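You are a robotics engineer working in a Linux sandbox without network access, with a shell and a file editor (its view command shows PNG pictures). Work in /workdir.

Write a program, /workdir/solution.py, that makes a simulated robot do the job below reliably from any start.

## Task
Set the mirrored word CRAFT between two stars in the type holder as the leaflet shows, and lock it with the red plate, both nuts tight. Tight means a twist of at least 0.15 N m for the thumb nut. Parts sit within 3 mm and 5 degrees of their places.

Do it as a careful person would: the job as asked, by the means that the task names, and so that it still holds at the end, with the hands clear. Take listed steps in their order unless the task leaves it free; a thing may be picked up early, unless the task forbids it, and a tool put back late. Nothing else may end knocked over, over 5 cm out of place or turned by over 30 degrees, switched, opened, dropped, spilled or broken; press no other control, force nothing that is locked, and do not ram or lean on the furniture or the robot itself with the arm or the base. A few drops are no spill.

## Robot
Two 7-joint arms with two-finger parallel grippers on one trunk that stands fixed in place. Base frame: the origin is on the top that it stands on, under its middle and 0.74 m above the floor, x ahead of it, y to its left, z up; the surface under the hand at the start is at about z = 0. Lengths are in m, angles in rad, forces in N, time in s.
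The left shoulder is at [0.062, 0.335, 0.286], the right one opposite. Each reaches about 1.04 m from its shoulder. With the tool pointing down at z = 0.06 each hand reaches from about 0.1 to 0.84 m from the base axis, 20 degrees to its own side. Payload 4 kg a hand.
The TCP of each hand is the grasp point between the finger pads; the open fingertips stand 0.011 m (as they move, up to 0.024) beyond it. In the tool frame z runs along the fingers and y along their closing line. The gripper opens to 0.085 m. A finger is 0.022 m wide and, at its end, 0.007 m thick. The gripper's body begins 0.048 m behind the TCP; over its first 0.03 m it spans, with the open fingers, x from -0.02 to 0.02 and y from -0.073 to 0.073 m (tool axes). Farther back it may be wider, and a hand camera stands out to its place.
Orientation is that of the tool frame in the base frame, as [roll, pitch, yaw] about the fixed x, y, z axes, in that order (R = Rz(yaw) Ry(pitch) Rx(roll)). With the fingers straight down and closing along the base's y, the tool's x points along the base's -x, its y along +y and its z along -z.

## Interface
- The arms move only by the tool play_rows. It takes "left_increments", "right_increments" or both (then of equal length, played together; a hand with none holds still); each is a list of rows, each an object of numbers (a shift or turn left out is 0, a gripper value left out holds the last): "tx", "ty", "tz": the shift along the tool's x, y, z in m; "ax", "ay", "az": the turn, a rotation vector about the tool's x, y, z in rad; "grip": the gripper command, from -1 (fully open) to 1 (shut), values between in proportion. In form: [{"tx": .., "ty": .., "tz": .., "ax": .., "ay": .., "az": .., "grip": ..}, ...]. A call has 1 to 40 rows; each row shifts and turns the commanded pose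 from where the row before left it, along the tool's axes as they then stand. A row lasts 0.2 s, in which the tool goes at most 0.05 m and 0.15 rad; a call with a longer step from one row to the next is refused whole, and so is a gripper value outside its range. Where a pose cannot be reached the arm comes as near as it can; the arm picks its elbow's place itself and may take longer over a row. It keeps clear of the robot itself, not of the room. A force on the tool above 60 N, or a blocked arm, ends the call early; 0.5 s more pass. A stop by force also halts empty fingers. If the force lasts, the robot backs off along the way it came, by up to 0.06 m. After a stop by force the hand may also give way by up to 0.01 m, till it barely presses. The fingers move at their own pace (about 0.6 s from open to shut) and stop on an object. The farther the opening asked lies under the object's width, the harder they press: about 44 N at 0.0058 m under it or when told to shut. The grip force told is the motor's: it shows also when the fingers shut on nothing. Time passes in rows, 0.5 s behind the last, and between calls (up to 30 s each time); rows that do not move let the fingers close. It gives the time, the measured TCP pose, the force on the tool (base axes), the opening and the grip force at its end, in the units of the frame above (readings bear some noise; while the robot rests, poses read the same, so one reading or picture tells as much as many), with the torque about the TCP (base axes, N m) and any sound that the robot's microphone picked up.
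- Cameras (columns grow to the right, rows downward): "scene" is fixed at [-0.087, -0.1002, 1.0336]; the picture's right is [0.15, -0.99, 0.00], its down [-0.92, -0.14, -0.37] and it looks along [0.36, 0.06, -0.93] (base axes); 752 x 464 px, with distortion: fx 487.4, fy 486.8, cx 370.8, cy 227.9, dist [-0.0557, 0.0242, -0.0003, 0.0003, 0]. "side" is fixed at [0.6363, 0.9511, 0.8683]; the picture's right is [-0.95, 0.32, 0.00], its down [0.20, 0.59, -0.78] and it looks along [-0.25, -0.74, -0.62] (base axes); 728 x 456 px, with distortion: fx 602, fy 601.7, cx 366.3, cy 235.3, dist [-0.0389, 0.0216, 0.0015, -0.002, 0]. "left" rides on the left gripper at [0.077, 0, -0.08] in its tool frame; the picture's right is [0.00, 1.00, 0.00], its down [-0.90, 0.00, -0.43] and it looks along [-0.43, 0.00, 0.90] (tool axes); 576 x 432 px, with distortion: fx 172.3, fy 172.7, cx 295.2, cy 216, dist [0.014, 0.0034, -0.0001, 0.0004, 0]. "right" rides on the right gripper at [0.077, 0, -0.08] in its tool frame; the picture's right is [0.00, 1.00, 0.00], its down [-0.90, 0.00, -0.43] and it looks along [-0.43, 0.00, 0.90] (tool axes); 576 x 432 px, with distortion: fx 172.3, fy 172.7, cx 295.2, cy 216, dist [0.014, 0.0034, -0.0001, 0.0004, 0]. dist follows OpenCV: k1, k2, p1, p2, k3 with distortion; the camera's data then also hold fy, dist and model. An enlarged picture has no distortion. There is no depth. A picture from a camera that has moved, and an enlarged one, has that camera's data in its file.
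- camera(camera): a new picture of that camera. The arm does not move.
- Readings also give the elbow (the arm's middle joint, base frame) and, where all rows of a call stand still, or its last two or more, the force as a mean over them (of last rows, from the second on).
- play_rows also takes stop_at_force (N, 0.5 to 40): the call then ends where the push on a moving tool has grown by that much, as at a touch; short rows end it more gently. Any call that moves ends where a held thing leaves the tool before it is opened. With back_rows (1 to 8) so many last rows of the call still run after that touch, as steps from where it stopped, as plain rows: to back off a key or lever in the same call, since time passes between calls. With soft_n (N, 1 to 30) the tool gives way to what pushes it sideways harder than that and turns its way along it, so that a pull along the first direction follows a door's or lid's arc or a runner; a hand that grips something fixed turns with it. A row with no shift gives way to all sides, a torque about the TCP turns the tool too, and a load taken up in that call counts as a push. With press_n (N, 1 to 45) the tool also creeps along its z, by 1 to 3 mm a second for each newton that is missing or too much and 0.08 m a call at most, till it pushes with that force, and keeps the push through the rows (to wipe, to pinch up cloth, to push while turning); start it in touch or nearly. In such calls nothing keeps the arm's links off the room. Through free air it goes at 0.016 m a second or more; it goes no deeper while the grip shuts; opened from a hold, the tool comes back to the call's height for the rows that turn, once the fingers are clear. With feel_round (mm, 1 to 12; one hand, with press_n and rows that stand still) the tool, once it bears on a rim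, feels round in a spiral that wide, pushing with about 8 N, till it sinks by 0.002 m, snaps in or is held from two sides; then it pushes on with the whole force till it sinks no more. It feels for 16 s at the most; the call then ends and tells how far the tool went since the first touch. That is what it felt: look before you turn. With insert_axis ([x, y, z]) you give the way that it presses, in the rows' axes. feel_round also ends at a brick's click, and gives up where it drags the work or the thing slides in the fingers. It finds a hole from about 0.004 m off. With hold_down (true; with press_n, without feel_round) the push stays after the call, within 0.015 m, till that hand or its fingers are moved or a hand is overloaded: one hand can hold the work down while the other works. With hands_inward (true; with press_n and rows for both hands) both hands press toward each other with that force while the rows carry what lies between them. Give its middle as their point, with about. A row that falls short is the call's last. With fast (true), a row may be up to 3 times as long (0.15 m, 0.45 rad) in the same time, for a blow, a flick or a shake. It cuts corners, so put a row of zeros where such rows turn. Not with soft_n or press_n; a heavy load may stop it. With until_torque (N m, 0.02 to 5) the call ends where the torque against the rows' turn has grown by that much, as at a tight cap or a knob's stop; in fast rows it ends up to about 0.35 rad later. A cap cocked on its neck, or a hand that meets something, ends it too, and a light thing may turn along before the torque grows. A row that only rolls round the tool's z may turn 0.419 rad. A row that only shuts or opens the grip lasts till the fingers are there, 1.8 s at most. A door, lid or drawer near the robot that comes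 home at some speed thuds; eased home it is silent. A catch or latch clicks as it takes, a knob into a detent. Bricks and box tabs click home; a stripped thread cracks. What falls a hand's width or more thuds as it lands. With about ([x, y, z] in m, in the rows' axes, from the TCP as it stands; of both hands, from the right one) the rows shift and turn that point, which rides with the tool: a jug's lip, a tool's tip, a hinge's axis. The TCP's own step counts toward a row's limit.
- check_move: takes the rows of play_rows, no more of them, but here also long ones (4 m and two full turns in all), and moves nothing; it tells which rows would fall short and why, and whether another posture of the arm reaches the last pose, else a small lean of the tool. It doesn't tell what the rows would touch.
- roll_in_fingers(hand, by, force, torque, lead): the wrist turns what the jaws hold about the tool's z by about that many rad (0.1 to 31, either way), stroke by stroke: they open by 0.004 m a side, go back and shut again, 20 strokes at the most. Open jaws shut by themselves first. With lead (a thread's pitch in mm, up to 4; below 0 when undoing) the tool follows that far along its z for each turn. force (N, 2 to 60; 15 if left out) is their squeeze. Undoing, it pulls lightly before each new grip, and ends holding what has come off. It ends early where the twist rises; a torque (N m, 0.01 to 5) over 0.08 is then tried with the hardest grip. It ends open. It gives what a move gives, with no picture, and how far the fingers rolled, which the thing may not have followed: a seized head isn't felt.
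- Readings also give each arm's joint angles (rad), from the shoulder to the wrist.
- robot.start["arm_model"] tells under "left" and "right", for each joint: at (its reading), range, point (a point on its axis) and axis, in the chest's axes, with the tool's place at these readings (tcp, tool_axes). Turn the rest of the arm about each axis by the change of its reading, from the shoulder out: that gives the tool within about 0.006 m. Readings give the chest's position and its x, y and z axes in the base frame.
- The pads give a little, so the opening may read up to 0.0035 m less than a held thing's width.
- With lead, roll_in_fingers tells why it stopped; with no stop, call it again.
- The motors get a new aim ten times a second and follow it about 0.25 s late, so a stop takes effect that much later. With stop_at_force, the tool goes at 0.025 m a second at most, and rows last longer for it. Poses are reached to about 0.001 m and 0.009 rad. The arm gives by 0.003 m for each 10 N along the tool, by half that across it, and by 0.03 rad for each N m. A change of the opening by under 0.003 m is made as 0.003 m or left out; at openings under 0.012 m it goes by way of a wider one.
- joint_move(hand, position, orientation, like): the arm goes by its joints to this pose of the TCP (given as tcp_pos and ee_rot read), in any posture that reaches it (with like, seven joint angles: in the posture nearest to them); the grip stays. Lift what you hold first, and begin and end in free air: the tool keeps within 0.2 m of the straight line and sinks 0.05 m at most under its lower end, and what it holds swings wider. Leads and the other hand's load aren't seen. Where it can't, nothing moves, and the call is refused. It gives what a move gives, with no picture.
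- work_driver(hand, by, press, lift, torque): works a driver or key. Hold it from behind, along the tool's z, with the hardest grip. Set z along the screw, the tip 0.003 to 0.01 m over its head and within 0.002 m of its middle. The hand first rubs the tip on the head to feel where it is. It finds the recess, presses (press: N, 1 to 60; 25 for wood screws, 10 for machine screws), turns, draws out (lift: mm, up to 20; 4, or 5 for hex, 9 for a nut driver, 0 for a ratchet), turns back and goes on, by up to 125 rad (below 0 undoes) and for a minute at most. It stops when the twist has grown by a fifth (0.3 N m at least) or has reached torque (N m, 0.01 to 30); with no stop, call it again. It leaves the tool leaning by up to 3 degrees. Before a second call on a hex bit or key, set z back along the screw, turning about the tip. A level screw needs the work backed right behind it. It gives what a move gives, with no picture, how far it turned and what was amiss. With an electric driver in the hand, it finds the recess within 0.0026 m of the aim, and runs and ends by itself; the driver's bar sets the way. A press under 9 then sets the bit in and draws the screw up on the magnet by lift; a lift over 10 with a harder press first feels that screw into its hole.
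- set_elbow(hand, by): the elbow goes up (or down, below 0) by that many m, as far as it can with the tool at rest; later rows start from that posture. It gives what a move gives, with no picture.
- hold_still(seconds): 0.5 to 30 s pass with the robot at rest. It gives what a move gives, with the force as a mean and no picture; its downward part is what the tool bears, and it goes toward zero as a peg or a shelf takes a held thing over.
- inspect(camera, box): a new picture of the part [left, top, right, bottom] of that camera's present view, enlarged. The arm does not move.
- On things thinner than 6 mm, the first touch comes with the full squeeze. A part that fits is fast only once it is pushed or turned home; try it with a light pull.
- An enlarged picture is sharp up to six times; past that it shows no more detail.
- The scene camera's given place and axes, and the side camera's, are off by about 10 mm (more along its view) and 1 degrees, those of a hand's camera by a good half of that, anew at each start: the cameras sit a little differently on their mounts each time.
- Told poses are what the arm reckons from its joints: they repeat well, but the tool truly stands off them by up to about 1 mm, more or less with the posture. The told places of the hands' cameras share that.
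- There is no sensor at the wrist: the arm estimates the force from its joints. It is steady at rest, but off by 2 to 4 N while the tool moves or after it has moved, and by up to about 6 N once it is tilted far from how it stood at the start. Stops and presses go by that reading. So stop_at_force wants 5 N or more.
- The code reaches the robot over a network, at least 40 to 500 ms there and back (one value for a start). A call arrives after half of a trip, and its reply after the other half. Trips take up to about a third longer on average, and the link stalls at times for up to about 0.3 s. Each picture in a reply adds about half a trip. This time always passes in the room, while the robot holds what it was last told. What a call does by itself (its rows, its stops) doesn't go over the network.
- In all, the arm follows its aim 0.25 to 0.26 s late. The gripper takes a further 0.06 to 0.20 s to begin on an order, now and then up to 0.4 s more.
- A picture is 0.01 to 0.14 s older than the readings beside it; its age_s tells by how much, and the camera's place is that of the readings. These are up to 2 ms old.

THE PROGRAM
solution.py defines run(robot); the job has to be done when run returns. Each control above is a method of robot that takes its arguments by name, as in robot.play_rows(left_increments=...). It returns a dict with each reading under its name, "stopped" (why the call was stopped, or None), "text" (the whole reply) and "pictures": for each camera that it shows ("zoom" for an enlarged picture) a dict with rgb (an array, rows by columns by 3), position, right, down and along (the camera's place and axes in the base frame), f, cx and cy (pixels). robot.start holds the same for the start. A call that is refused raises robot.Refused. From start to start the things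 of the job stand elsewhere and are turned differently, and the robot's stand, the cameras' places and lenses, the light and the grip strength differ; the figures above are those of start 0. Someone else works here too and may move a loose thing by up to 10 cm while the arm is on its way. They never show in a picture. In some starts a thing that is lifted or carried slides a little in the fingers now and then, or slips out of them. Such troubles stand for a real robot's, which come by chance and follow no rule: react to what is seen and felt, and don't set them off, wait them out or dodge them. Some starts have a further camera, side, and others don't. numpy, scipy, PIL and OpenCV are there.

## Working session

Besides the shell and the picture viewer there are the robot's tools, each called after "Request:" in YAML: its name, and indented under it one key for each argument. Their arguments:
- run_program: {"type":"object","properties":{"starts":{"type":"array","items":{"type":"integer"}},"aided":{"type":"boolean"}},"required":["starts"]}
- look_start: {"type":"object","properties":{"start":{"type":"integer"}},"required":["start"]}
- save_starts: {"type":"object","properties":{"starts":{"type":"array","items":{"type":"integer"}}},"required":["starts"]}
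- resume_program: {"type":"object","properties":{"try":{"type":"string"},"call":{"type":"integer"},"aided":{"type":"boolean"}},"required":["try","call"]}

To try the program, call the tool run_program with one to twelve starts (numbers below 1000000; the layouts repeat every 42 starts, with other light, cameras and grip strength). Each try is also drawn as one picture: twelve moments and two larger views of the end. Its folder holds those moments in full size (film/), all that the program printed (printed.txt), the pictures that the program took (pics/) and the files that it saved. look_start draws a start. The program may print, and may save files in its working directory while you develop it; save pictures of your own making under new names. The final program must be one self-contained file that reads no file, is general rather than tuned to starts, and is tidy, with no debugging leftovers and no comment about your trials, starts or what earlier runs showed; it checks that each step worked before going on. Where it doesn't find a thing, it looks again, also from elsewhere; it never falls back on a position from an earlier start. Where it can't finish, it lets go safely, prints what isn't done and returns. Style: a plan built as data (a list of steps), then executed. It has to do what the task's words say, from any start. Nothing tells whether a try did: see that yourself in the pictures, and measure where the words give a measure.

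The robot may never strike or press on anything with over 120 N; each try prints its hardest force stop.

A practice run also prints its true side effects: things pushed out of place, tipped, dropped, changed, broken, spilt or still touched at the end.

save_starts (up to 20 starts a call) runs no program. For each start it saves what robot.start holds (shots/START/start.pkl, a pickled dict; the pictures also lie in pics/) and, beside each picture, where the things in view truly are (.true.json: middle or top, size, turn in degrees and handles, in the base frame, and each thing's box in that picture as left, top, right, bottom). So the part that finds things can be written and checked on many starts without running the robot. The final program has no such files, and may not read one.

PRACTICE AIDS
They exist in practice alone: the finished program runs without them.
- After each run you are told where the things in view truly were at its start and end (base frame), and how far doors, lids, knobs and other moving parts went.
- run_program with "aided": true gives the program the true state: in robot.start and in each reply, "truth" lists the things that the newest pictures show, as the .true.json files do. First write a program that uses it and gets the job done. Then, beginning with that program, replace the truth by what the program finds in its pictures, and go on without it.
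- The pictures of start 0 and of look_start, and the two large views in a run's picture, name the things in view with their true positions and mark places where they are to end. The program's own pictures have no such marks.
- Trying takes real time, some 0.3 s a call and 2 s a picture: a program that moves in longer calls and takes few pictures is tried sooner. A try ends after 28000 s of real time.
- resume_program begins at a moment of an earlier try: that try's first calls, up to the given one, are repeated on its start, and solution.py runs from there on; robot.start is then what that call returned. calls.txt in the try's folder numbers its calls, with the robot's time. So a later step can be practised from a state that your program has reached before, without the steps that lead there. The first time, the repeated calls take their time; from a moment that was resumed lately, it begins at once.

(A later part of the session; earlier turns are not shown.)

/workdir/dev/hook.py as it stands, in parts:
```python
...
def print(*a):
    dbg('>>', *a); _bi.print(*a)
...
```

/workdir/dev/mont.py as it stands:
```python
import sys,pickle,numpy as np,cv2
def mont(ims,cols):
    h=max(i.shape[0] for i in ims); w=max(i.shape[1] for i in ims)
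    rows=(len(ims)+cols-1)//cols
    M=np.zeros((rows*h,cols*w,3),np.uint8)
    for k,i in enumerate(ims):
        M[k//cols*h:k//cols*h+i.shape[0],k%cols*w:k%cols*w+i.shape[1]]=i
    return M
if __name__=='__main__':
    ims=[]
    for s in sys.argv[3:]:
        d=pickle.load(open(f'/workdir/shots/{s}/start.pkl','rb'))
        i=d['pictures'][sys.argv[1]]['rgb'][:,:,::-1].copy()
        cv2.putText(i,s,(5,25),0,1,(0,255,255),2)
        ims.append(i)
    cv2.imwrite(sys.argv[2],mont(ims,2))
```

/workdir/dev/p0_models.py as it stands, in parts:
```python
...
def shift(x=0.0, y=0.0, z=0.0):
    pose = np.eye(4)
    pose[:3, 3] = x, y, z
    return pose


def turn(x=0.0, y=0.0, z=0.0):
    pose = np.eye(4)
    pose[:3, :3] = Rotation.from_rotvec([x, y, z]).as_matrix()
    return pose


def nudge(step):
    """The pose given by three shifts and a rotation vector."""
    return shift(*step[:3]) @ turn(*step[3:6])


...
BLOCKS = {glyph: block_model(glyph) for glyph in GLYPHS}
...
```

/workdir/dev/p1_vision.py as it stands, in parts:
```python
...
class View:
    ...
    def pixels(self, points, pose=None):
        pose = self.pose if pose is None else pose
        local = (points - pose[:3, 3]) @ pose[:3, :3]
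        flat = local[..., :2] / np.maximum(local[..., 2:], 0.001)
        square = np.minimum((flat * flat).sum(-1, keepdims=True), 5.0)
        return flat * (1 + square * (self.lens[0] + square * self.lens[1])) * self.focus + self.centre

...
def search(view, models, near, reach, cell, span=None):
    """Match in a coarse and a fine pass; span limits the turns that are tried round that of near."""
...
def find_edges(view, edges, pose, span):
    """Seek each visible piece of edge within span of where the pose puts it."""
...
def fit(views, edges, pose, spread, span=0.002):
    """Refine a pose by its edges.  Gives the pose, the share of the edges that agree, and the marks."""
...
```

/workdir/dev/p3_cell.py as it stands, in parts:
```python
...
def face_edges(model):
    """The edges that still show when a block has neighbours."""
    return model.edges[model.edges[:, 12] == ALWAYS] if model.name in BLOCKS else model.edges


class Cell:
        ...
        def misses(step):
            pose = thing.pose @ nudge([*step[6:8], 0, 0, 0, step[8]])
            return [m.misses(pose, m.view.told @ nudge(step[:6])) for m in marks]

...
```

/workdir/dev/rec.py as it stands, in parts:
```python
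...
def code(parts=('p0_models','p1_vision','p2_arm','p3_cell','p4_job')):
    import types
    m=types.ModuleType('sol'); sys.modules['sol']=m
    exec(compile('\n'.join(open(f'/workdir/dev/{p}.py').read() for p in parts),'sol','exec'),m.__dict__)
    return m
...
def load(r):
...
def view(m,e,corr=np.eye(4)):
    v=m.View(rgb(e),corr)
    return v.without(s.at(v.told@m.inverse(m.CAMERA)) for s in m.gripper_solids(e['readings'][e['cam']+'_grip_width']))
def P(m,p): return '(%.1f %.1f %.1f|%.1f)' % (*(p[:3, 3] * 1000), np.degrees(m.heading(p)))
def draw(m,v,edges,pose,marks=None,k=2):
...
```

```bash
cd /workdir; cut -c1-200 runs/012_start0/dbg.txt | grep -v -E 'search (nut|[A-Z*]) |spots' | head -190
```

```text
[  1   0   1.1] straight False (540.5 53.3 340.0|-180.0) err [0.10 -0.60 0.30|-0.0 0.0 2.2] F [-1.3, 0.9, 0.3] 
[  2   0   2.0] straight False (442.8 -430.0 340.0|-179.9) err [-0.00 0.40 -0.20|0.0 -2.0 -0.0] F [0.8, -0.8, -1.5] 
[  3   1   2.0] find_leaflet 0.85 (572.8 26.4 0.0|-88.3) 
[  4   2   2.0] find_leaflet 0.74 (568.8 24.1 0.0|-88.3) 
[  5   3   2.0] find_leaflet 0.78 (570.6 31.0 0.0|-88.3) 
[  6   4   2.0] find_leaflet 0.59 (568.4 30.8 0.0|-88.3) 
[  8   4  11.2] travel right (246.5 -565.0 340.0|-51.6) err [0.12 -0.31 -0.00|1.6 0.0 4.0] j [ 0.1  -0.08  0.95  1.8   0.06  1.39 -0.07] 
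[ 10   4  19.8] travel left (400.0 180.0 340.0|91.7) err [-0.10 0.10 0.00|-3.6 2.0 0.0] j [ 0.77  0.14  0.42  1.6  -0.06  1.4  -1.94] (5.8s)
[ 11   5  19.8] find_leaflet 0.55 (567.0 33.9 0.0|-88.3) 
[ 11   5  19.8] search plate 0.77 (341.7 -303.7 12.0|-105.7) 
[ 12   6  19.8] search plate 0.87 (341.7 -303.7 12.0|-106.6) 
[ 12   6  19.8] fit sup 0.90 n [(92, 93)] (339.8 -325.3 -0.0|-106.5) d[21.22 4.40 -12.05|12.1 -8.5 2.9] 
[ 12   6  19.8] search holder 0.60 (52.5 204.4 0.0|-11.6) 
[ 13   7  19.8] search holder 0.54 (51.3 197.0 0.0|-9.6) 
[ 13   7  19.8] fit sup 0.23 n [(38, 92)] (54.7 196.9 1.3|-10.4) d[3.40 0.48 1.31|9.1 17.1 -13.8] 
[ 13   7  19.8] search holder 0.51 (123.4 98.6 0.0|-16.1) 
[ 14   8  19.8] fit sup 0.72 n [(33, 36)] (205.9 168.3 0.1|81.2) d[-0.02 0.17 0.12|-0.1 0.3 3.3] 
[ 14   8  19.8] fit sup 0.67 n [(31, 36)] (205.9 168.3 0.1|153.7) d[0.14 0.04 0.15|0.0 0.2 12.1] 
[ 14   8  19.8] fit sup 0.56 n [(36, 36)] (205.7 168.3 -0.2|-134.4) d[0.25 -0.18 -0.16|-0.4 -0.6 10.1] 
[ 14   8  19.8] fit sup 0.69 n [(29, 36)] (205.9 168.4 0.1|-62.2) d[-0.12 -0.12 0.13|-0.1 0.2 13.5] 
[ 14   8  19.8] fit sup 0.81 n [(34, 36)] (205.9 168.3 0.1|10.0) d[-0.16 0.02 0.12|-0.1 0.2 17.1] 
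[ 14   8  19.8] recognise * 0.81 (205.9 168.3 0.0|10.0) 
[ 15   9  19.8] fit sup 0.81 n [(34, 36)] (336.6 110.2 0.0|-85.3) d[-0.20 -0.07 0.00|-0.3 -0.3 20.6] 
[ 15   9  19.8] fit sup 0.75 n [(31, 36)] (336.7 110.2 0.0|-13.5) d[-0.08 0.14 0.00|-0.6 -0.5 17.3] 
[ 15   9  19.8] fit sup 0.75 n [(35, 36)] (336.6 110.1 -0.2|58.0) d[0.03 0.12 -0.17|-0.9 0.8 7.9] 
[ 15   9  19.8] fit sup 0.69 n [(30, 36)] (336.7 110.2 0.1|130.9) d[0.22 -0.10 0.11|-0.0 0.0 24.9] 
[ 15   9  19.8] fit sup 0.78 n [(33, 36)] (336.7 110.2 -0.0|-156.8) d[-0.03 -0.20 -0.02|0.2 -0.2 30.3] 
[ 15   9  19.8] recognise * 0.81 (336.6 110.2 0.0|-85.3) 
[ 16  10  19.8] fit sup 0.80 n [(50, 50)] (268.9 158.0 -0.2|-92.1) d[-0.05 0.14 -0.19|0.8 -1.0 7.4] 
[ 16  10  19.8] recognise K 0.80 (268.9 158.0 0.0|-92.1) 
[ 17  11  19.8] fit sup 0.68 n [(40, 40)] (277.9 47.5 -0.2|-156.9) d[0.18 -0.13 -0.24|0.2 -0.6 11.2] 
[ 17  11  19.8] recognise T 0.68 (277.9 47.5 0.0|-156.9) 
[ 18  12  19.8] fit sup 0.74 n [(46, 46)] (334.5 32.0 -0.4|11.7) d[-0.01 -0.48 -0.35|-0.1 0.9 -14.2] 
[ 18  12  19.8] recognise A 0.74 (334.5 32.0 0.0|11.7) 
[ 19  13  19.8] fit sup 0.74 n [(59, 61)] (361.0 355.5 -0.6|127.1) d[0.43 -0.16 -0.56|-1.1 -0.8 -6.1] 
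[ 19  13  19.8] recognise R 0.74 (361.0 355.5 0.0|127.1) 
[ 20  14  19.8] fit sup 0.75 n [(38, 40)] (325.1 284.7 -0.2|39.1) d[0.26 -0.04 -0.23|0.4 0.0 -15.0] 
[ 20  14  19.8] recognise F 0.75 (325.1 284.7 0.0|39.1) 
[ 21  15  19.8] fit sup 0.33 n [(11, 24)] (194.7 17.1 0.1|51.9) d[-0.37 0.71 0.07|0.1 -0.0 33.7] 
[ 21  15  19.8] recognise small thing 0.45 (176.5 10.6 0.0|-0.0) 
[ 22  16  19.8] fit sup 0.83 n [(36, 36)] (337.8 217.4 -0.1|-87.0) d[-0.08 0.12 -0.13|0.1 -1.4 8.8] 
[ 22  16  19.8] recognise L 0.83 (337.8 217.4 0.0|-87.0) 
[ 22  16  19.8] scan KNOWN leaflet(572.8 26.4 0.0|-88.3) plate(339.8 -325.3 12.0|-106.5) plate rest(339.8 -325.3 0.0|-106.5) *(205.9 168.3 0.0|10.0) *(336.6 110.2 0.0|-85.3) K(268.9 158.0 0.0|-92.1) T
[ 24  16  37.0] travel left (246.5 565.0 340.0|51.6) err [0.46 1.70 0.20|5.6 -5.0 3.0] j [ 0.01 -0.06  0.86  1.79  0.05  1.39 -0.05] 
[ 26  16  40.6] travel right (400.0 -180.0 340.0|-91.7) err [0.06 2.10 0.70|-3.6 0.0 -9.0] j [ 0.81  0.15  0.47  1.61 -0.07  1.41 -1.93] 
[ 27  17  40.6] find_leaflet 0.45 (572.2 31.6 0.0|-88.3) 
[ 27  17  40.6] search holder 0.73 (306.6 -80.6 0.0|-171.3) 
[ 28  18  40.6] search holder 0.67 (305.1 -80.8 0.0|-171.3) 
[ 28  18  40.6] fit sup 1.00 n [(92, 92)] (300.2 -77.9 -5.7|-172.4) d[4.41 -3.62 -5.74|-0.1 -3.5 -18.9] 
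[ 29  19  40.6] fit sup 0.37 n [(18, 27)] (181.8 -18.2 -0.1|-141.8) d[-0.59 0.21 -0.09|-0.1 -0.4 -31.2] 
[ 29  19  40.6] recognise small thing 0.45 (182.7 -17.8 0.0|-0.0) 
[ 30  20  40.6] fit sup 1.00 n [(30, 30)] (197.9 -255.4 0.2|-0.0) d[-0.69 0.30 0.19|-0.1 -0.1 0.0] 
[ 30  20  40.6] fit sup 0.22 n [(17, 36)] (196.1 -257.1 -0.0|-134.2) d[-0.92 -0.66 -0.05|-0.1 -0.0 56.8] 
[ 30  20  40.6] recognise nut 1.00 (197.9 -255.4 0.0|-0.0) 
[ 31  21  40.6] fit sup 1.00 n [(30, 30)] (152.7 -178.6 0.0|0.0) d[-1.55 0.69 0.01|0.0 -0.1 0.0] 
[ 31  21  40.6] fit sup 0.28 n [(17, 36)] (154.6 -188.2 -0.0|-112.7) d[-0.32 -0.02 -0.03|0.0 -0.4 -3.9] 
[ 31  21  40.6] recognise nut 1.00 (152.7 -178.6 0.0|0.0) 
[ 31  21  40.6] scan KNOWN leaflet(572.8 26.4 0.0|-88.3) plate(339.8 -325.3 12.0|-106.5) plate rest(339.8 -325.3 0.0|-106.5) *(205.9 168.3 0.0|10.0) *(336.6 110.2 0.0|-85.3) K(268.9 158.0 0.0|-92.1) T
[ 33  21  50.4] travel right (246.5 -565.0 340.0|-51.6) err [-1.37 -0.85 -0.80|-0.4 -0.0 4.0] j [ 0.16 -0.09  0.99  1.8   0.08  1.39 -0.09] 
[ 35  21  55.0] travel left (580.0 100.0 340.0|91.7) err [1.42 -0.56 -1.70|-3.6 -0.0 5.0] j [ 0.73  0.71  0.81  0.85 -0.5   1.73 -1.74] 
[ 36  22  55.0] find_leaflet 0.69 (567.4 33.2 0.0|-88.3) 
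[ 37  23  55.0] fit sup 0.33 n [(20, 36)] (191.0 20.3 0.0|127.0) d[-0.99 0.32 0.01|-0.0 0.0 -8.1] 
[ 37  23  55.0] recognise small thing 0.45 (182.0 3.5 0.0|-0.0) 
[ 37  23  55.0] scan KNOWN leaflet(567.4 33.2 0.0|-88.3) plate(339.8 -325.3 12.0|-106.5) plate rest(339.8 -325.3 0.0|-106.5) *(205.9 168.3 0.0|10.0) *(336.6 110.2 0.0|-85.3) K(268.9 158.0 0.0|-92.1) T
[ 39  23  62.2] travel left (246.5 565.0 340.0|51.6) err [-3.12 -0.56 0.40|0.6 2.0 -4.0] j [ 0.05 -0.09  0.89  1.81  0.07  1.39 -0.08] 
[ 41  23  66.9] travel right (580.0 -100.0 340.0|-91.7) err [0.27 2.39 -0.40|5.6 2.0 -1.0] j [ 0.75  0.71  0.84  0.87 -0.51  1.73 -1.73] 
[ 42  24  66.9] find_leaflet 0.80 (571.9 32.3 0.0|-88.3) 
[ 43  25  66.9] fit sup 0.42 n [(17, 36)] (211.3 -13.1 0.0|50.7) d[-0.19 0.14 0.02|-0.2 0.2 -31.2] 
[ 43  25  66.9] recognise small thing 0.45 (189.4 -8.2 0.0|-0.0) 
[ 43  25  66.9] scan KNOWN leaflet(571.9 32.3 0.0|-88.3) plate(339.8 -325.3 12.0|-106.5) plate rest(339.8 -325.3 0.0|-106.5) *(205.9 168.3 0.0|10.0) *(336.6 110.2 0.0|-85.3) K(268.9 158.0 0.0|-92.1) T
[ 45  25  73.2] travel right (246.5 -565.0 340.0|-51.6) err [0.32 -0.40 -0.50|-0.4 -5.0 -1.0] j [ 0.1  -0.07  0.96  1.79  0.06  1.4  -0.06] 
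[ 47  25  76.6] travel left (260.0 100.0 340.0|-0.0) err [-0.40 1.20 -1.00|1.6 -2.0 0.0] j [ 0.79 -0.01 -0.07  1.76  0.    1.4  -0.85] 
[ 48  26  76.6] find_leaflet 0.25 (336.6 -90.4 0.0|-110.0) 
[ 49  27  76.6] fit sup 0.70 n [(46, 46)] (170.0 5.6 -0.4|-127.6) d[0.16 -0.07 -0.43|-0.2 -0.4 -1.4] 
[ 49  27  76.6] recognise C 0.70 (170.0 5.6 0.0|-127.6) 
[ 50  28  76.6] fit sup 0.25 n [(16, 36)] (390.2 -203.2 0.0|18.7) d[0.22 0.59 0.02|0.2 -0.1 21.7] 
[ 50  28  76.6] recognise small thing 0.45 (376.2 -197.7 0.0|-0.0) 
[ 50  28  76.6] scan KNOWN leaflet(571.9 32.3 0.0|-88.3) plate(339.8 -325.3 12.0|-106.5) plate rest(339.8 -325.3 0.0|-106.5) *(205.9 168.3 0.0|10.0) *(336.6 110.2 0.0|-85.3) K(268.9 158.0 0.0|-92.1) T
[ 50  28  76.6] >> Done: find the parts
[ 50  28  76.6] choose * (205.9 168.3 0.0|10.0) right final True q [0.52 1.28 0.04 2.04 0.  ] goal (-57.5 0.0 12.5|-0.0) 
[ 52  28  83.1] travel left (246.5 565.0 340.0|51.6) err [-0.08 -1.07 1.40|-3.6 -2.0 -1.0] j [ 0.08 -0.07  0.94  1.8   0.06  1.39 -0.06] 
[ 54  28  89.5] travel right (244.2 208.9 85.0|-19.1) err [0.87 0.07 3.40|-1.6 6.0 1.3] j [ 1.49  0.86  0.48  1.35 -0.41  1.02 -1.28] (3.6s)
[ 55  29  89.5] fit sup 1.00 n [(32, 32)] (270.1 161.2 -3.6|-92.9) d[0.69 -1.44 -3.65|1.3 -0.1 -14.1] 
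[ 57  29  93.4] travel right (253.2 121.2 220.0|66.8) err [-0.12 0.97 -0.40|-1.6 2.0 -1.7] j [ 1.25  0.5   0.14  1.48 -0.07  1.16  0.07] 
[ 58  30  93.4] fit sup 1.00 n [(32, 32)] (268.2 160.5 -3.9|-92.9) d[0.51 -0.25 -3.89|0.8 -0.5 -14.6] 
[ 60  30  95.5] travel right (238.6 87.2 80.0|66.8) err [-0.47 -0.66 1.10|6.6 -3.0 2.3] j [ 1.23  0.63  0.1   1.8  -0.1   0.72  0.09] 
[ 61  31  95.5] fit sup 1.00 n [(32, 32)] (268.3 160.4 -3.7|-92.9) d[0.12 -0.22 -3.70|-0.3 -0.2 -14.3] 
[ 63  31  97.2] travel right (268.9 158.0 80.0|66.8) err [0.35 -0.04 -0.90|-3.6 -5.0 -6.7] j [ 1.24  0.76  0.13  1.5  -0.11  0.89  0.09] 
[ 64  32  97.2] fit sup 1.00 n [(32, 32)] (268.3 160.1 -3.5|-92.9) d[2.36 -0.66 -3.51|3.3 1.3 -13.8] 
[ 66  32 101.0] travel right (322.8 175.2 85.0|152.8) err [-0.01 -1.03 0.40|1.6 -2.0 -0.7] j [ 0.94  0.85 -0.29  1.33  0.26  0.99  1.39] 
[ 67  33 101.0] fit sup 1.00 n [(32, 32)] (269.5 158.4 -3.5|-92.9) d[1.54 0.66 -3.45|-1.2 -0.4 29.4] 
[ 67  33 101.0] calibrate right [1.36 0.92 -2.88|-1.3 0.3 2.8] (13.4s)
[ 68  33 102.8] grip 36.0 -> 36.8 
[ 70  33 105.0] travel right (209.8 169.0 85.9|-170.0) err [0.11 0.63 0.43|-6.6 -5.0 -2.5] j [ 1.02  0.78 -0.44  1.54  0.39  0.9   1.73] 
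[ 71  34 105.0] fit sup 0.78 n [(30, 36)] (205.9 170.6 0.1|81.8) d[-0.16 -0.19 0.11|0.2 0.0 14.8] 
[ 71  34 105.0] fit sup 0.64 n [(26, 36)] (205.8 170.6 0.3|153.6) d[-0.18 0.20 0.29|0.9 0.0 11.3] 
[ 71  34 105.0] fit sup 0.86 n [(36, 36)] (206.2 170.8 -0.5|-134.3) d[-0.33 0.38 -0.53|-1.0 1.7 12.2] 
[ 71  34 105.0] fit sup 0.67 n [(28, 36)] (206.1 170.7 -0.3|-62.4) d[0.33 0.31 -0.29|0.7 -0.3 10.2] 
[ 71  34 105.0] fit sup 0.78 n [(31, 36)] (205.9 170.6 0.1|9.5) d[0.13 -0.23 0.07|0.0 0.6 9.7] 
[ 71  34 105.0] recognise * 0.86 (206.2 170.8 0.0|-134.3) 
[ 71  34 105.0] choose * (206.2 170.8 0.0|-134.3) right final True q [ 0.52  1.29  0.04 -0.49  0.  ] goal (-57.5 0.0 12.5|-0.0) 
[ 72  34 106.8] grip 36.0 -> 36.8 
[ 74  34 111.9] travel right (203.4 167.9 85.9|45.7) err [0.24 -0.13 0.53|0.6 -2.0 5.2] j [ 1.43  0.73  0.24  1.56 -0.21  0.88 -0.32] (3.3s)
[ 75  35 111.9] fit sup 0.92 n [(33, 36)] (206.2 171.1 0.1|81.8) d[-0.43 -0.03 0.05|-0.4 0.3 2.0] 
[ 75  35 111.9] fit sup 0.69 n [(27, 36)] (206.1 171.0 -0.1|153.4) d[-0.08 0.49 -0.13|0.2 -0.4 -5.5] 
[ 75  35 111.9] fit sup 0.86 n [(36, 36)] (205.8 170.7 -0.8|-134.3) d[0.86 0.24 -0.83|0.0 -1.5 1.0] 
[ 75  35 111.9] fit sup 0.67 n [(26, 36)] (206.1 171.0 -0.2|-62.5) d[0.37 -0.37 -0.19|-0.1 -0.1 -3.2] 
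[ 75  35 111.9] fit sup 0.83 n [(31, 36)] (206.2 171.2 0.3|9.8) d[-0.03 -0.30 0.25|0.6 -0.3 2.9] 
[ 75  35 111.9] recognise * 0.92 (206.2 171.1 0.0|81.8) 
[ 75  35 111.9] choose * (336.6 110.2 0.0|-85.3) right final True q [0.52 1.01 0.04 0.65 0.  ] goal (-57.5 0.0 12.5|-0.0) 
[ 76  35 113.7] grip 36.0 -> 36.8 
[ 78  35 116.0] travel right (337.0 106.2 85.9|94.7) err [0.11 -0.25 -1.07|-1.6 -2.0 -3.5] j [ 0.99  0.72 -0.02  1.56  0.02  0.86  0.64] 
[ 79  36 116.0] fit sup 0.81 n [(31, 36)] (338.2 111.6 0.1|-86.3) d[-0.06 -0.03 0.09|0.1 0.4 8.9] 
[ 79  36 116.0] fit sup 0.75 n [(27, 36)] (338.1 111.7 0.2|-13.8) d[-0.09 0.09 0.21|0.1 0.6 18.1] 
[ 79  36 116.0] fit sup 0.89 n [(36, 36)] (338.2 111.0 -1.0|58.2) d[-0.52 -0.32 -1.04|-0.6 1.8 17.6] 
[ 79  36 116.0] fit sup 0.75 n [(28, 36)] (338.2 111.4 -0.2|129.9) d[-0.08 0.08 -0.21|-0.1 0.2 12.2] 
[ 79  36 116.0] fit sup 0.81 n [(30, 36)] (338.2 111.5 -0.1|-157.7) d[0.04 0.06 -0.11|0.3 0.3 18.7] 
[ 79  36 116.0] recognise * 0.89 (338.2 111.0 0.0|58.2) 
[ 79  36 116.0] choose * (206.2 171.1 0.0|81.8) right final True q [0.53 1.29 0.04 0.14 0.  ] goal (-57.5 0.0 12.5|-0.0) 
[ 80  36 117.7] grip 36.0 -> 36.8 
[ 82  36 119.5] travel right (206.7 175.0 85.9|81.8) err [0.09 0.15 -1.07|3.6 -3.0 3.6] j [ 1.32  0.74  0.07  1.52 -0.07  0.89  0.19] 
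[ 83  37 119.5] fit sup 0.81 n [(30, 36)] (205.9 171.1 0.3|81.5) d[-0.01 0.28 0.33|-0.0 -0.8 -22.6] 
[ 83  37 119.5] fit sup 0.69 n [(28, 36)] (205.9 170.9 0.0|153.8) d[0.13 0.30 0.02|-0.2 0.8 -17.7] 
[ 83  37 119.5] fit sup 0.86 n [(36, 36)] (205.7 170.4 -0.7|-134.6) d[0.77 0.13 -0.73|-0.3 -1.5 -23.8] 
[ 83  37 119.5] fit sup 0.72 n [(29, 36)] (205.9 170.9 0.1|-62.9) d[0.02 -0.32 0.12|0.2 -0.2 -28.8] 
[ 83  37 119.5] fit sup 0.78 n [(30, 36)] (205.8 170.8 -0.1|10.1) d[-0.38 -0.19 -0.07|0.2 0.8 -11.4] 
[ 83  37 119.5] recognise * 0.86 (205.7 170.4 0.0|-134.6) 
[ 83  37 119.5] choose * (205.7 170.4 0.0|-134.6) right final True q [ 0.52  1.29  0.04 -0.5   0.  ] goal (-57.5 0.0 12.5|-0.0) 
[ 84  37 121.3] grip 36.0 -> 36.8 
[ 86  37 123.4] travel right (202.9 167.6 85.9|45.4) err [-0.00 -0.18 0.43|-0.6 5.0 -1.1] j [ 1.43  0.73  0.23  1.57 -0.2   0.87 -0.34] 
[ 87  38 123.4] fit sup 0.86 n [(33, 36)] (206.0 171.0 0.0|81.5) d[-0.11 -0.33 0.05|-0.7 0.2 0.7] 
[ 87  38 123.4] fit sup 0.69 n [(27, 36)] (205.9 170.9 -0.1|153.6) d[-0.25 0.08 -0.12|0.1 -0.1 3.1] 
[ 87  38 123.4] fit sup 0.86 n [(36, 36)] (205.6 170.6 -0.8|-134.3) d[0.41 0.27 -0.80|0.0 -1.4 4.0] 
[ 87  38 123.4] fit sup 0.67 n [(26, 36)] (205.9 170.9 -0.1|-62.5) d[0.26 0.10 -0.09|-0.1 -0.1 1.4] 
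[ 87  38 123.4] fit sup 0.89 n [(32, 36)] (205.9 171.0 -0.1|9.6) d[0.14 -0.16 -0.08|0.7 0.7 2.8] 
[ 87  38 123.4] recognise * 0.89 (205.9 171.0 0.0|9.6) 
[ 87  38 123.4] choose * (205.9 171.0 0.0|9.6) right final True q [0.52 1.28 0.04 2.03 0.  ] goal (-57.5 0.0 12.5|-0.0) 
[ 88  38 125.1] grip 36.0 -> 36.8 
[ 90  38 130.3] travel right (209.8 171.7 85.9|-170.4) err [-0.41 0.27 0.13|1.6 -2.0 3.8] j [ 1.03  0.79 -0.43  1.52  0.39  0.92  1.72] (3.0s)
[ 91  39 130.3] fit sup 0.83 n [(31, 36)] (205.5 170.9 0.3|81.5) d[0.02 -0.24 0.29|0.9 0.0 16.5] 
[ 91  39 130.3] fit sup 0.67 n [(25, 36)] (205.7 170.9 -0.1|153.8) d[-0.43 -0.23 -0.07|-0.4 -0.1 20.5] 
[ 91  39 130.3] fit sup 0.83 n [(36, 36)] (206.0 171.1 -0.5|-134.3) d[-0.58 0.42 -0.52|-1.0 1.8 19.6] 
[ 91  39 130.3] fit sup 0.72 n [(28, 36)] (205.8 170.9 -0.2|-62.7) d[0.28 0.52 -0.25|0.3 -0.4 13.2] 
[ 91  39 130.3] fit sup 0.81 n [(33, 36)] (205.4 170.9 0.4|9.6) d[0.18 -0.07 0.44|0.0 0.8 18.4] 
[ 91  39 130.3] recognise * 0.83 (205.5 170.9 0.0|81.5) 
[ 91  39 130.3] >> Setback in 'set block 1, *': the * cannot be got hold of
[ 92  39 132.4] grip 56.8 -> 56.8 
[ 92  39 132.4] choose * (205.5 170.9 0.0|81.5) right final True q [0.53 1.29 0.04 0.13 0.  ] goal (-57.5 0.0 12.5|-0.0) 
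[ 93  39 133.7] grip 36.0 -> 36.8 
[ 95  39 137.9] travel right (206.1 174.9 85.9|81.5) err [0.15 0.20 -0.07|1.6 2.0 0.0] j [ 1.32  0.74  0.06  1.53 -0.05  0.88  0.18] 
[ 96  40 137.9] fit sup 0.81 n [(30, 36)] (205.8 170.9 -0.1|81.6) d[-0.37 0.02 -0.07|0.0 0.1 -17.1] 
[ 96  40 137.9] fit sup 0.78 n [(31, 36)] (205.9 170.8 -0.2|153.7) d[-0.17 0.37 -0.16|-0.3 1.1 -15.4] 
[ 96  40 137.9] fit sup 0.86 n [(36, 36)] (205.7 170.5 -0.8|-134.6) d[0.69 0.40 -0.75|-0.3 -1.5 -19.3] 
[ 96  40 137.9] fit sup 0.69 n [(28, 36)] (205.8 170.8 -0.2|-62.7) d[0.35 -0.28 -0.15|-0.4 -0.3 -22.0] 
[ 96  40 137.9] fit sup 0.81 n [(32, 36)] (205.9 171.0 0.0|10.4) d[-0.09 -0.25 0.02|0.5 -0.1 -1.8] 
[ 96  40 137.9] recognise * 0.86 (205.7 170.5 0.0|-134.6) 
[ 96  40 137.9] choose * (205.7 170.5 0.0|-134.6) right final True q [ 0.52  1.29  0.04 -0.5   0.  ] goal (-57.5 0.0 12.5|-0.0) 
[ 97  40 139.6] grip 36.0 -> 36.8 
[ 99  40 141.8] travel right (202.9 167.6 85.9|45.4) err [-0.78 -0.36 0.33|5.6 2.0 2.9] j [ 1.43  0.73  0.24  1.57 -0.21  0.87 -0.32] 
[100  41 141.8] fit sup 0.92 n [(33, 36)] (206.1 171.0 -0.1|82.2) d[-0.51 -0.12 -0.06|-0.6 0.6 13.3] 
[100  41 141.8] fit sup 0.69 n [(27, 36)] (206.0 171.0 -0.1|153.6) d[-0.19 0.48 -0.12|0.2 -0.2 3.8] 
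[100  41 141.8] fit sup 0.92 n [(36, 36)] (205.7 170.7 -0.9|-134.4) d[0.82 0.33 -0.86|0.0 -1.6 3.4] 
[100  41 141.8] fit sup 0.67 n [(27, 36)] (205.9 170.9 -0.3|-62.8) d[0.45 -0.38 -0.29|-0.7 0.0 -3.6] 
[100  41 141.8] fit sup 0.83 n [(33, 36)] (205.8 170.9 -0.5|9.9) d[-0.31 -0.56 -0.46|0.2 1.1 8.0] 
[100  41 141.8] recognise * 0.92 (206.1 171.0 0.0|82.2) 
[100  41 141.8] choose * (206.1 171.0 0.0|82.2) right final True q [0.53 1.29 0.04 0.15 0.  ] goal (-57.5 0.0 12.5|-0.0) 
[101  41 143.5] grip 36.0 -> 36.8 
[103  41 145.6] travel right (206.6 175.0 85.9|82.2) err [0.15 0.04 0.13|-2.6 -2.0 -2.5] j [ 1.32  0.74  0.06  1.52 -0.05  0.88  0.19] 
[104  42 145.6] fit sup 0.83 n [(33, 36)] (206.0 171.0 -0.0|80.9) d[0.02 0.10 -0.00|-0.1 -0.4 2.9] 
[104  42 145.6] fit sup 0.72 n [(29, 36)] (206.0 170.9 -0.2|153.9) d[0.07 0.17 -0.19|0.2 0.5 20.4] 
[104  42 145.6] fit sup 0.86 n [(36, 36)] (205.8 170.5 -0.8|-134.6) d[0.56 0.18 -0.85|0.1 -1.5 12.6] 
[104  42 145.6] fit sup 0.72 n [(29, 36)] (205.9 170.8 -0.2|-62.8) d[0.09 -0.22 -0.24|-0.2 -0.6 9.3] 
[104  42 145.6] fit sup 0.75 n [(31, 36)] (206.0 171.2 0.2|9.6) d[-0.08 0.18 0.22|0.5 -0.2 16.5] 
[104  42 145.6] recognise * 0.86 (205.8 170.5 0.0|-134.6) 
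[104  42 145.6] choose * (205.8 170.5 0.0|-134.6) right final True q [ 0.52  1.29  0.04 -0.5   0.  ] goal (-57.5 0.0 12.5|-0.0) 
[105  42 147.3] grip 36.0 -> 36.8 
[107  42 149.5] travel right (203.0 167.6 85.9|45.4) err [-0.11 -0.06 0.13|1.6 0.0 1.6] j [ 1.42  0.73  0.22  1.56 -0.19  0.87 -0.34] 
[108  43 149.5] fit sup 0.81 n [(33, 36)] (205.9 171.0 0.3|82.2) d[-0.19 -0.12 0.27|-0.3 -0.2 13.9] 
[108  43 149.5] fit sup 0.72 n [(28, 36)] (205.9 171.0 0.2|153.4) d[-0.12 0.19 0.20|-0.1 -0.1 0.6] 
[108  43 149.5] fit sup 0.86 n [(36, 36)] (205.5 170.5 -0.8|-134.4) d[0.72 0.19 -0.81|0.0 -1.5 2.7] 
[108  43 149.5] fit sup 0.67 n [(26, 36)] (205.8 170.9 0.1|-62.6) d[0.27 -0.13 0.07|0.1 -0.4 -0.2] 
[108  43 149.5] fit sup 0.83 n [(33, 36)] (205.7 170.9 -0.1|9.6) d[-0.13 -0.29 -0.10|0.5 0.4 2.5] 
[108  43 149.5] recognise * 0.86 (205.5 170.5 0.0|-134.4) 
[109  43 151.4] straight False (202.7 167.7 59.9|45.6) err [0.26 -0.47 -0.57|1.6 0.0 3.3] F [0.6, -1.7, 0.2] 
[110  43 153.5] straight False (202.7 167.7 35.9|45.6) err [-0.53 0.73 0.63|1.6 -2.0 -5.7] F [0.2, -2.0, -0.1] 
[111  43 154.8] grip 0.0 -> 22.0 
[112  43 156.5] straight False (202.7 166.9 85.7|45.9) err [0.49 0.22 -0.30|0.0 -0.0 -0.0] F [0.8, -0.7, -1.9] 
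[114  43 160.0] travel right (238.8 -86.4 110.0|7.9) err [-0.98 0.07 0.30|-6.6 2.0 2.0] j [ 1.3   0.34  0.45  2.26 -0.25  0.59 -0.53] (3.9s)
[115  44 160.0] search holder 0.59 (304.6 -77.3 0.0|-172.4) 
[118  47 160.0] fit sup 0.96 n [(20, 20), (38, 40), (22, 22)] (299.1 -78.4 -0.6|-172.6) d[1.15 0.38 -0.58|0.7 -0.2 -3.9] 
```

```bash
cd /workdir; cut -c1-230 runs/012_start0/dbg.txt | awk -F'[][]' '{split($2,a," "); if (a[1]>=114) print}'
cat > dev/t2.py <<'E'
import sys; sys.path.insert(0,'/workdir/dev')
from rec import *
from mont import mont
m=code(); st,E=load(12)
corr=m.nudge(np.array([1.36,0.92,-2.88,-1.3,0.3,2.8])/1000)
ims=[]
for i,g,xy,yaw,c in ((33,'*',(206,170.8),-134.3,corr),(34,'*',(206,170.8),-134.3,corr),(28,'K',(270,160),-92.9,corr),(32,'K',(270,160),-92.9,corr),(7,'*',(205.7,168.3),-134.4,np.eye(4)),(12,'R',(361,355.5),127.1,np.eye(4))):
    v=view(m,E[i],c); B=m.BLOCKS[g]
    p=m.search(v,[B],m.shift(*np.array(xy)/1000)@m.turn(z=np.radians(yaw)),0.01,0.001,span=0.3)[2]
    q,sup,mk=m.fit([v],m.face_edges(B),p,m.FLAT)
    k=m.find_edges(v,B.edges[B.edges[:,12]!=0],q,0.002)
    print(sup,P(m,q)); print(np.c_[k.points*1000,k.misses(q)*1000].T)
    im=draw(m,v,B.edges,q,k,2); c=(v.pixels(q[:3,3]+(0,0,.015))*2).astype(int)
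    ims.append(im[max(c[1]-300,0):,max(c[0]-300,0):][:600,:600])
cv2.imwrite('v/a.png',mont(ims,3))
E
python3 dev/t2.py
```

```text
[114  43 160.0] travel right (238.8 -86.4 110.0|7.9) err [-0.98 0.07 0.30|-6.6 2.0 2.0] j [ 1.3   0.34  0.45  2.26 -0.25  0.59 -0.53] (3.9s)
[115  44 160.0] search holder 0.59 (304.6 -77.3 0.0|-172.4) 
[118  47 160.0] fit sup 0.96 n [(20, 20), (38, 40), (22, 22)] (299.1 -78.4 -0.6|-172.6) d[1.15 0.38 -0.58|0.7 -0.2 -3.9] 
[118  47 160.0] fit sup 0.90 n [(17, 22), (42, 42), (21, 22)] (303.7 -77.8 -0.5|-172.6) d[1.00 0.40 -0.47|0.8 -0.3 -3.9] 
[118  47 160.0] measure_holder True (299.1 -78.4 -0.6|-172.6) seats  (3.2s)
[119  48 160.0] search * 0.79 (242.8 -85.6 74.0|-172.5) 
[119  48 160.0] fit sup 0.90 n [(29, 29)] (241.3 -85.7 72.7|-172.2) d[1.04 -0.64 -1.28|1.4 -6.9 5.1] 
[119  48 160.0] fit sup 0.90 n [(29, 29)] (241.3 -85.7 72.7|-172.3) d[1.55 -0.18 -1.30|0.2 -6.4 4.1] 
[119  48 160.0] measure_load hold [3.49 0.64 -36.98|10.8 4.6 3141.0] w 22.0 
[121  48 164.2] travel right (351.0 -72.5 86.4|7.4) err [0.77 -0.46 -0.32|2.7 2.1 -2.0] j [ 1.02  0.53  0.41  2.03 -0.34  0.64 -0.25] 
[122  48 165.1] straight False (351.0 -72.5 86.4|7.4) err [-0.68 -0.14 -0.43|2.7 3.1 -2.0] F [-0.8, -1.6, -0.7] 
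[123  48 166.0] straight False (351.0 -72.5 86.4|7.4) err [0.99 -0.63 -0.22|2.7 -4.9 -1.9] F [-1.0, -2.0, -1.2] 
[124  48 166.9] straight False (351.0 -72.5 86.4|7.4) err [-0.49 0.69 0.07|-6.6 3.1 7.1] F [-0.2, -0.7, -1.2] 
[125  48 167.9] straight False (351.0 -72.5 86.4|7.4) err [-0.35 -0.40 0.37|2.7 3.1 -2.0] F [0.3, -1.2, -2.1] 
[126  48 170.0] straight False (351.0 -72.5 58.9|7.4) err [-0.16 0.43 0.27|2.7 -6.9 -1.9] F [0.3, -0.6, 0.0] 
[127  48 170.9] straight False (351.0 -72.5 58.9|7.4) err [-0.04 0.34 -0.93|2.7 4.1 -2.0] F [0.3, -0.2, -0.6] 
[128  48 171.8] straight False (351.0 -72.5 58.9|7.4) err [-0.15 0.34 0.67|-6.6 -6.9 7.1] F [0.4, 0.1, -0.6] 
[129  48 172.8] straight False (351.0 -72.5 58.9|7.4) err [-0.31 -0.70 -0.43|1.7 3.1 -2.0] F [0.3, -0.7, -1.0] 
[130  48 173.7] straight False (351.0 -72.5 58.9|7.4) err [1.06 0.39 -0.02|1.7 2.1 -2.0] F [0.1, -0.2, -1.3] 
[131  48 174.6] straight False (351.0 -72.5 58.9|7.4) err [-0.62 0.07 0.57|1.7 2.1 -2.0] F [1.1, -0.2, -0.8] 
[132  48 175.5] straight False (351.0 -72.5 58.9|7.4) err [-0.30 0.01 -0.33|-6.5 -6.9 0.1] F [1.4, 0.1, -1.1] 
[133  48 177.7] straight False (351.0 -72.5 49.4|7.4) err [-0.12 -0.57 -0.32|-3.5 -1.9 3.1] F [0.1, -1.0, -0.8] 
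[133  48 177.7] lower_onto left 0.33 load in holder [0.19 -0.43 0.32|3.5 -1.9 -3.1] F [0.1, -1.0, -0.8] (14.9s)
[134  48 178.8] straight False (352.3 -71.7 49.7|7.2) err [-1.57 0.50 0.59|9.2 2.0 -1.0] F [-4.2, -1.4, -0.4] 
[135  48 179.9] grip 34.0 -> 34.0 
[136  48 181.2] straight False (353.0 -72.1 89.3|7.3) err [-0.74 -0.50 -0.50|2.0 0.0 -0.0] F [0.1, -0.3, -1.0] 
[138  48 182.8] travel right (237.6 -86.3 110.0|7.3) err [-0.26 -0.19 0.50|-3.6 10.0 0.1] j [ 1.31  0.33  0.45  2.28 -0.24  0.57 -0.56] 
[139  49 182.8] search holder 0.76 (302.1 -78.0 -0.6|-172.6) 
[142  52 182.8] fit sup 0.96 n [(14, 14), (40, 40), (25, 26)] (299.2 -78.3 -0.4|-172.6) d[-0.13 -0.04 0.13|1.0 0.4 -0.0] 
[142  52 182.8] fit sup 0.96 n [(14, 14), (40, 40), (25, 26)] (299.2 -78.3 -0.4|-172.6) d[2.86 -0.04 0.14|0.9 0.2 -0.1] 
[142  52 182.8] fit sup 1.00 n [(20, 20), (0, 0), (0, 0)] (355.3 -71.0 12.1|-172.4) d[-0.75 0.17 -0.18|0.4 -1.7 7.1] 
[142  52 182.8] measure_holder True (299.2 -78.3 -0.4|-172.6) seats *(-56.6 -0.1 12.6|0.3) 
[142  52 182.8] >> Done: set block 1, *
[142  52 182.8] choose T (277.9 47.5 0.0|-156.9) right final True q [ 0.43  1.05  0.04 -0.65  0.  ] goal (-40.2 0.0 12.5|-0.0) 
[143  52 185.8] grip 36.0 -> 36.8 
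[145  52 187.8] travel right (275.1 46.4 85.9|23.1) err [0.24 -0.39 0.03|3.6 -4.0 2.9] j [ 1.27  0.6   0.33  1.87 -0.28  0.72 -0.38] 
[146  53 187.8] search nut 0.25 (282.2 51.5 0.0|-156.9) 
[146  53 187.8] search T 0.92 (278.8 47.9 0.0|-156.9) 
[146  53 187.8] fit sup 1.00 n [(40, 40)] (278.1 47.7 -1.1|-157.1) d[0.74 -0.08 -1.05|0.1 -1.5 -4.3] 
[146  53 187.8] recognise T 1.00 (278.1 47.7 0.0|-157.1) 
[147  53 189.6] straight False (275.3 46.5 59.9|22.9) err [0.13 0.10 -0.17|3.6 -2.0 -0.5] F [-0.2, -0.6, 1.3] 
[148  53 191.7] straight False (275.3 46.5 35.9|22.9) err [0.09 0.19 0.63|-5.6 5.0 -0.4] F [0.0, -1.1, 0.7] 
[149  53 193.0] grip 0.0 -> 22.0 
[150  53 194.8] straight False (275.4 46.2 85.2|22.9) err [-0.30 0.20 -0.60|-0.0 0.0 -0.0] F [0.5, -0.7, -3.1] 
[152  53 197.1] travel right (237.7 -86.3 110.0|7.4) err [0.36 0.24 -0.10|-1.6 -7.0 -5.1] j [ 1.3   0.34  0.45  2.26 -0.26  0.59 -0.52] 
[153  54 197.1] search holder 0.58 (300.7 -78.1 -0.4|-172.6) 
[156  57 197.1] fit sup 0.99 n [(12, 12), (39, 40), (20, 20)] (299.3 -78.3 -0.4|-172.6) d[-0.11 -0.05 0.02|0.7 -0.0 -0.0] 
[156  57 197.1] fit sup 0.99 n [(12, 12), (39, 40), (20, 20)] (299.3 -78.3 -0.4|-172.6) d[1.36 -0.05 0.03|0.8 -0.0 -0.0] 
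[156  57 197.1] fit sup 1.00 n [(20, 20), (0, 0), (0, 0)] (355.4 -70.9 11.9|-172.4) d[-0.00 -0.01 -0.19|0.4 -1.0 -0.3] 
[156  57 197.1] measure_holder True (299.3 -78.3 -0.4|-172.6) seats *(-56.6 -0.1 12.4|0.3) (3.2s)
[157  58 197.1] search T 0.84 (242.3 -85.0 74.9|-172.3) 
[157  58 197.1] fit sup 0.96 n [(26, 27)] (239.6 -85.6 71.6|-172.1) d[1.25 -0.75 -3.25|1.9 11.3 4.1] 
[157  58 197.1] fit sup 0.93 n [(27, 27)] (240.0 -85.4 72.5|-172.2) d[2.31 0.12 -2.37|-0.3 2.5 2.0] 
[157  58 197.1] measure_load hold [1.64 0.76 -38.45|9.9 5.8 -3137.9] w 22.0 
[159  58 201.1] travel right (335.2 -74.3 88.0|7.1) err [0.12 0.26 -0.06|0.1 4.3 4.7] j [ 1.06  0.51  0.43  2.06 -0.34  0.64 -0.28] 
[160  58 203.2] straight False (335.2 -74.3 60.5|7.1) err [0.44 -0.70 -0.87|2.1 6.3 -4.3] F [0.3, -0.3, 0.5] 
[161  58 204.1] straight False (335.2 -74.3 60.5|7.1) err [-0.68 0.26 0.64|2.1 -7.7 3.7] F [1.0, 0.2, 0.0] 
[162  58 205.0] straight False (335.2 -74.3 60.5|7.1) err [0.24 0.07 -0.17|-6.9 1.3 -4.3] F [-0.2, -1.1, -0.3] 
[163  58 207.1] straight False (335.2 -74.3 51.0|7.1) err [0.20 -0.34 0.03|2.1 1.3 4.7] F [-0.3, -0.6, -0.3] 
[163  58 207.1] lower_onto left -0.04 load in holder [-0.25 -0.41 -0.03|-2.1 1.3 -4.7] F [-0.3, -0.6, -0.3] (9.4s)
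[164  58 208.4] straight False (338.1 -73.6 51.0|6.9) err [-2.15 -0.22 0.21|-0.0 -7.0 -4.0] F [-4.6, -1.2, 1.0] 
[165  58 210.2] grip 34.0 -> 34.0 
[166  58 211.5] straight False (335.9 -73.6 90.7|7.1) err [1.89 0.14 -0.53|-0.0 10.0 -1.0] F [0.1, -0.2, -2.0] 
[168  58 213.0] travel right (237.8 -86.0 110.0|7.2) err [-0.21 0.17 0.20|0.6 2.0 0.0] j [ 1.29  0.34  0.44  2.27 -0.26  0.59 -0.53] 
[169  59 213.0] search holder 0.82 (302.3 -77.9 -0.4|-172.6) 
[172  62 213.0] fit sup 0.99 n [(14, 14), (38, 38), (28, 28)] (299.3 -78.4 -0.5|-172.6) d[0.02 0.13 -0.11|0.9 0.1 -0.0] 
[172  62 213.0] fit sup 0.99 n [(14, 14), (38, 38), (28, 28)] (299.3 -78.4 -0.5|-172.6) d[3.02 0.13 -0.10|1.0 0.1 -0.0] 
[172  62 213.0] fit sup 1.00 n [(20, 20), (0, 0), (0, 0)] (355.8 -71.1 11.7|-172.6) d[-0.40 0.07 -0.08|0.3 -0.9 -4.5] 
[172  62 213.0] fit sup 1.00 n [(4, 4), (17, 17), (0, 0)] (338.3 -72.8 11.7|-172.2) d[-1.30 0.09 -0.55|-0.1 -2.2 8.0] 
[172  62 213.0] measure_holder True (299.3 -78.4 -0.5|-172.6) seats *(-57.0 -0.1 12.3|0.0) T(-39.4 -0.6 12.2|0.4) 
[172  62 213.0] >> Done: set block 2, T
1.0 (205.9 170.7 -0.0|-134.4)
[[  5.33   0.    -5.33  -8.    -8.    -8.    -8.    -5.33   0.     5.33   8.     8.     8.     8.     8.     8.  ]
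 [ 11.    11.    11.     8.25   2.75  -2.75  -8.25 -15.   -15.   -15.   -12.5   -7.5   -2.5    2.5    7.5   12.5 ]
 [ 26.7   26.7   26.7   26.7   26.7   26.7   26.7    0.     0.     0.     0.     0.     0.     0.     0.     0.  ]
 [  0.3    0.32   0.31   0.37   0.37   0.39   0.39  -1.8   -1.22  -0.38   0.29   0.28   0.29   0.28   0.29   0.29]]
1.0 (206.1 171.1 -0.0|-134.4)
[[ -5.33   0.     5.33   8.     8.     8.     8.     5.33   0.    -5.33  -8.    -8.    -8.    -8.    -8.    -8.  ]
 [-11.   -11.   -11.    -8.25  -2.75   2.75   8.25  11.    11.    11.    12.5    7.5    2.5   -2.5   -7.5  -12.5 ]
 [ 26.7   26.7   26.7   26.7   26.7   26.7   26.7   26.7   26.7   26.7    0.     0.     0.     0.     0.     0.  ]
 [  0.73   0.11   0.12   0.4    0.4    0.39   0.39   0.07   0.07   0.23   0.42   0.41   0.41   0.4    0.39   0.4 ]]
1.0 (269.8 159.9 -0.1|-93.1)
[[ -7.88  -2.62   2.62   7.88  10.5   10.5   10.5   10.5    7.88   2.62  -2.62  -7.88 -10.5  -10.5  -10.5  -10.5  -10.5  -10.5 ]
 [-11.   -11.   -11.   -11.    -8.25  -2.75   2.75   8.25  15.    15.    15.    15.    12.5    7.5    2.5   -2.5   -7.5  -12.5 ]
 [ 26.7   26.7   26.7   26.7   26.7   26.7   26.7   26.7    0.     0.     0.     0.     0.     0.     0.     0.     0.     0.  ]
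 [  0.31   0.31   0.31   0.31   0.22   0.23   0.23   0.23  -1.65  -1.    -0.99   0.16   0.68   0.1    0.1    0.11   0.12  -1.83]]
1.0 (269.9 160.0 -0.1|-93.0)
[[ 10.5   10.5   10.5   10.5    7.88   2.62  -2.62  -7.88  -7.88  -2.62   2.62   7.88 -10.5  -10.5  -10.5  -10.5  -10.5  -10.5 ]
 [ -8.25  -2.75   2.75   8.25  11.    11.    11.    11.   -15.   -15.   -15.   -15.    12.5    7.5    2.5   -2.5   -7.5  -12.5 ]
 [ 26.7   26.7   26.7   26.7   26.7   26.7   26.7   26.7    0.     0.     0.     0.     0.     0.     0.     0.     0.     0.  ]
 [  0.32   0.32   0.33   0.33   0.2    0.01  -0.09   0.23   0.09   0.08   0.09   0.08   0.22   0.24   0.22   0.23   0.24   0.17]]
1.0 (205.9 168.3 0.1|-134.2)
[[ -5.33   0.     5.33   8.     8.     8.     8.     5.33   0.    -5.33  -8.    -8.    -8.    -8.    -8.    -8.  ]
 [-11.   -11.   -11.    -8.25  -2.75   2.75   8.25  15.    15.    15.    12.5    7.5    2.5   -2.5   -7.5  -12.5 ]
 [ 26.7   26.7   26.7   26.7   26.7   26.7   26.7    0.     0.     0.     0.     0.     0.     0.     0.     0.  ]
 [  0.36   0.42   0.48   0.48   0.49   0.47   0.52   0.65   0.62   0.71   0.78   0.81   0.81   0.74   0.84   0.88]]
0.9767441860465116 (361.0 355.4 -0.3|127.3)
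[[ -7.5   -2.5    2.5    7.5   10.    10.    10.    10.     7.5    2.5   -2.5   -7.5  -10.   -10.   -10.   -10.   -10.   -10.  ]
 [-11.   -11.   -11.   -11.    -8.25  -2.75   2.75   8.25  15.    15.    15.    15.    12.5    7.5    2.5   -2.5   -7.5  -12.5 ]
 [ 26.7   26.7   26.7   26.7   26.7   26.7   26.7   26.7    0.     0.     0.     0.     0.     0.     0.     0.     0.     0.  ]
 [ -1.65  -1.59  -1.5    0.56   0.43   0.51   0.57   0.68   0.2    0.29   0.39   0.39   0.47   0.48   0.61   0.67   0.76   0.81]]
```

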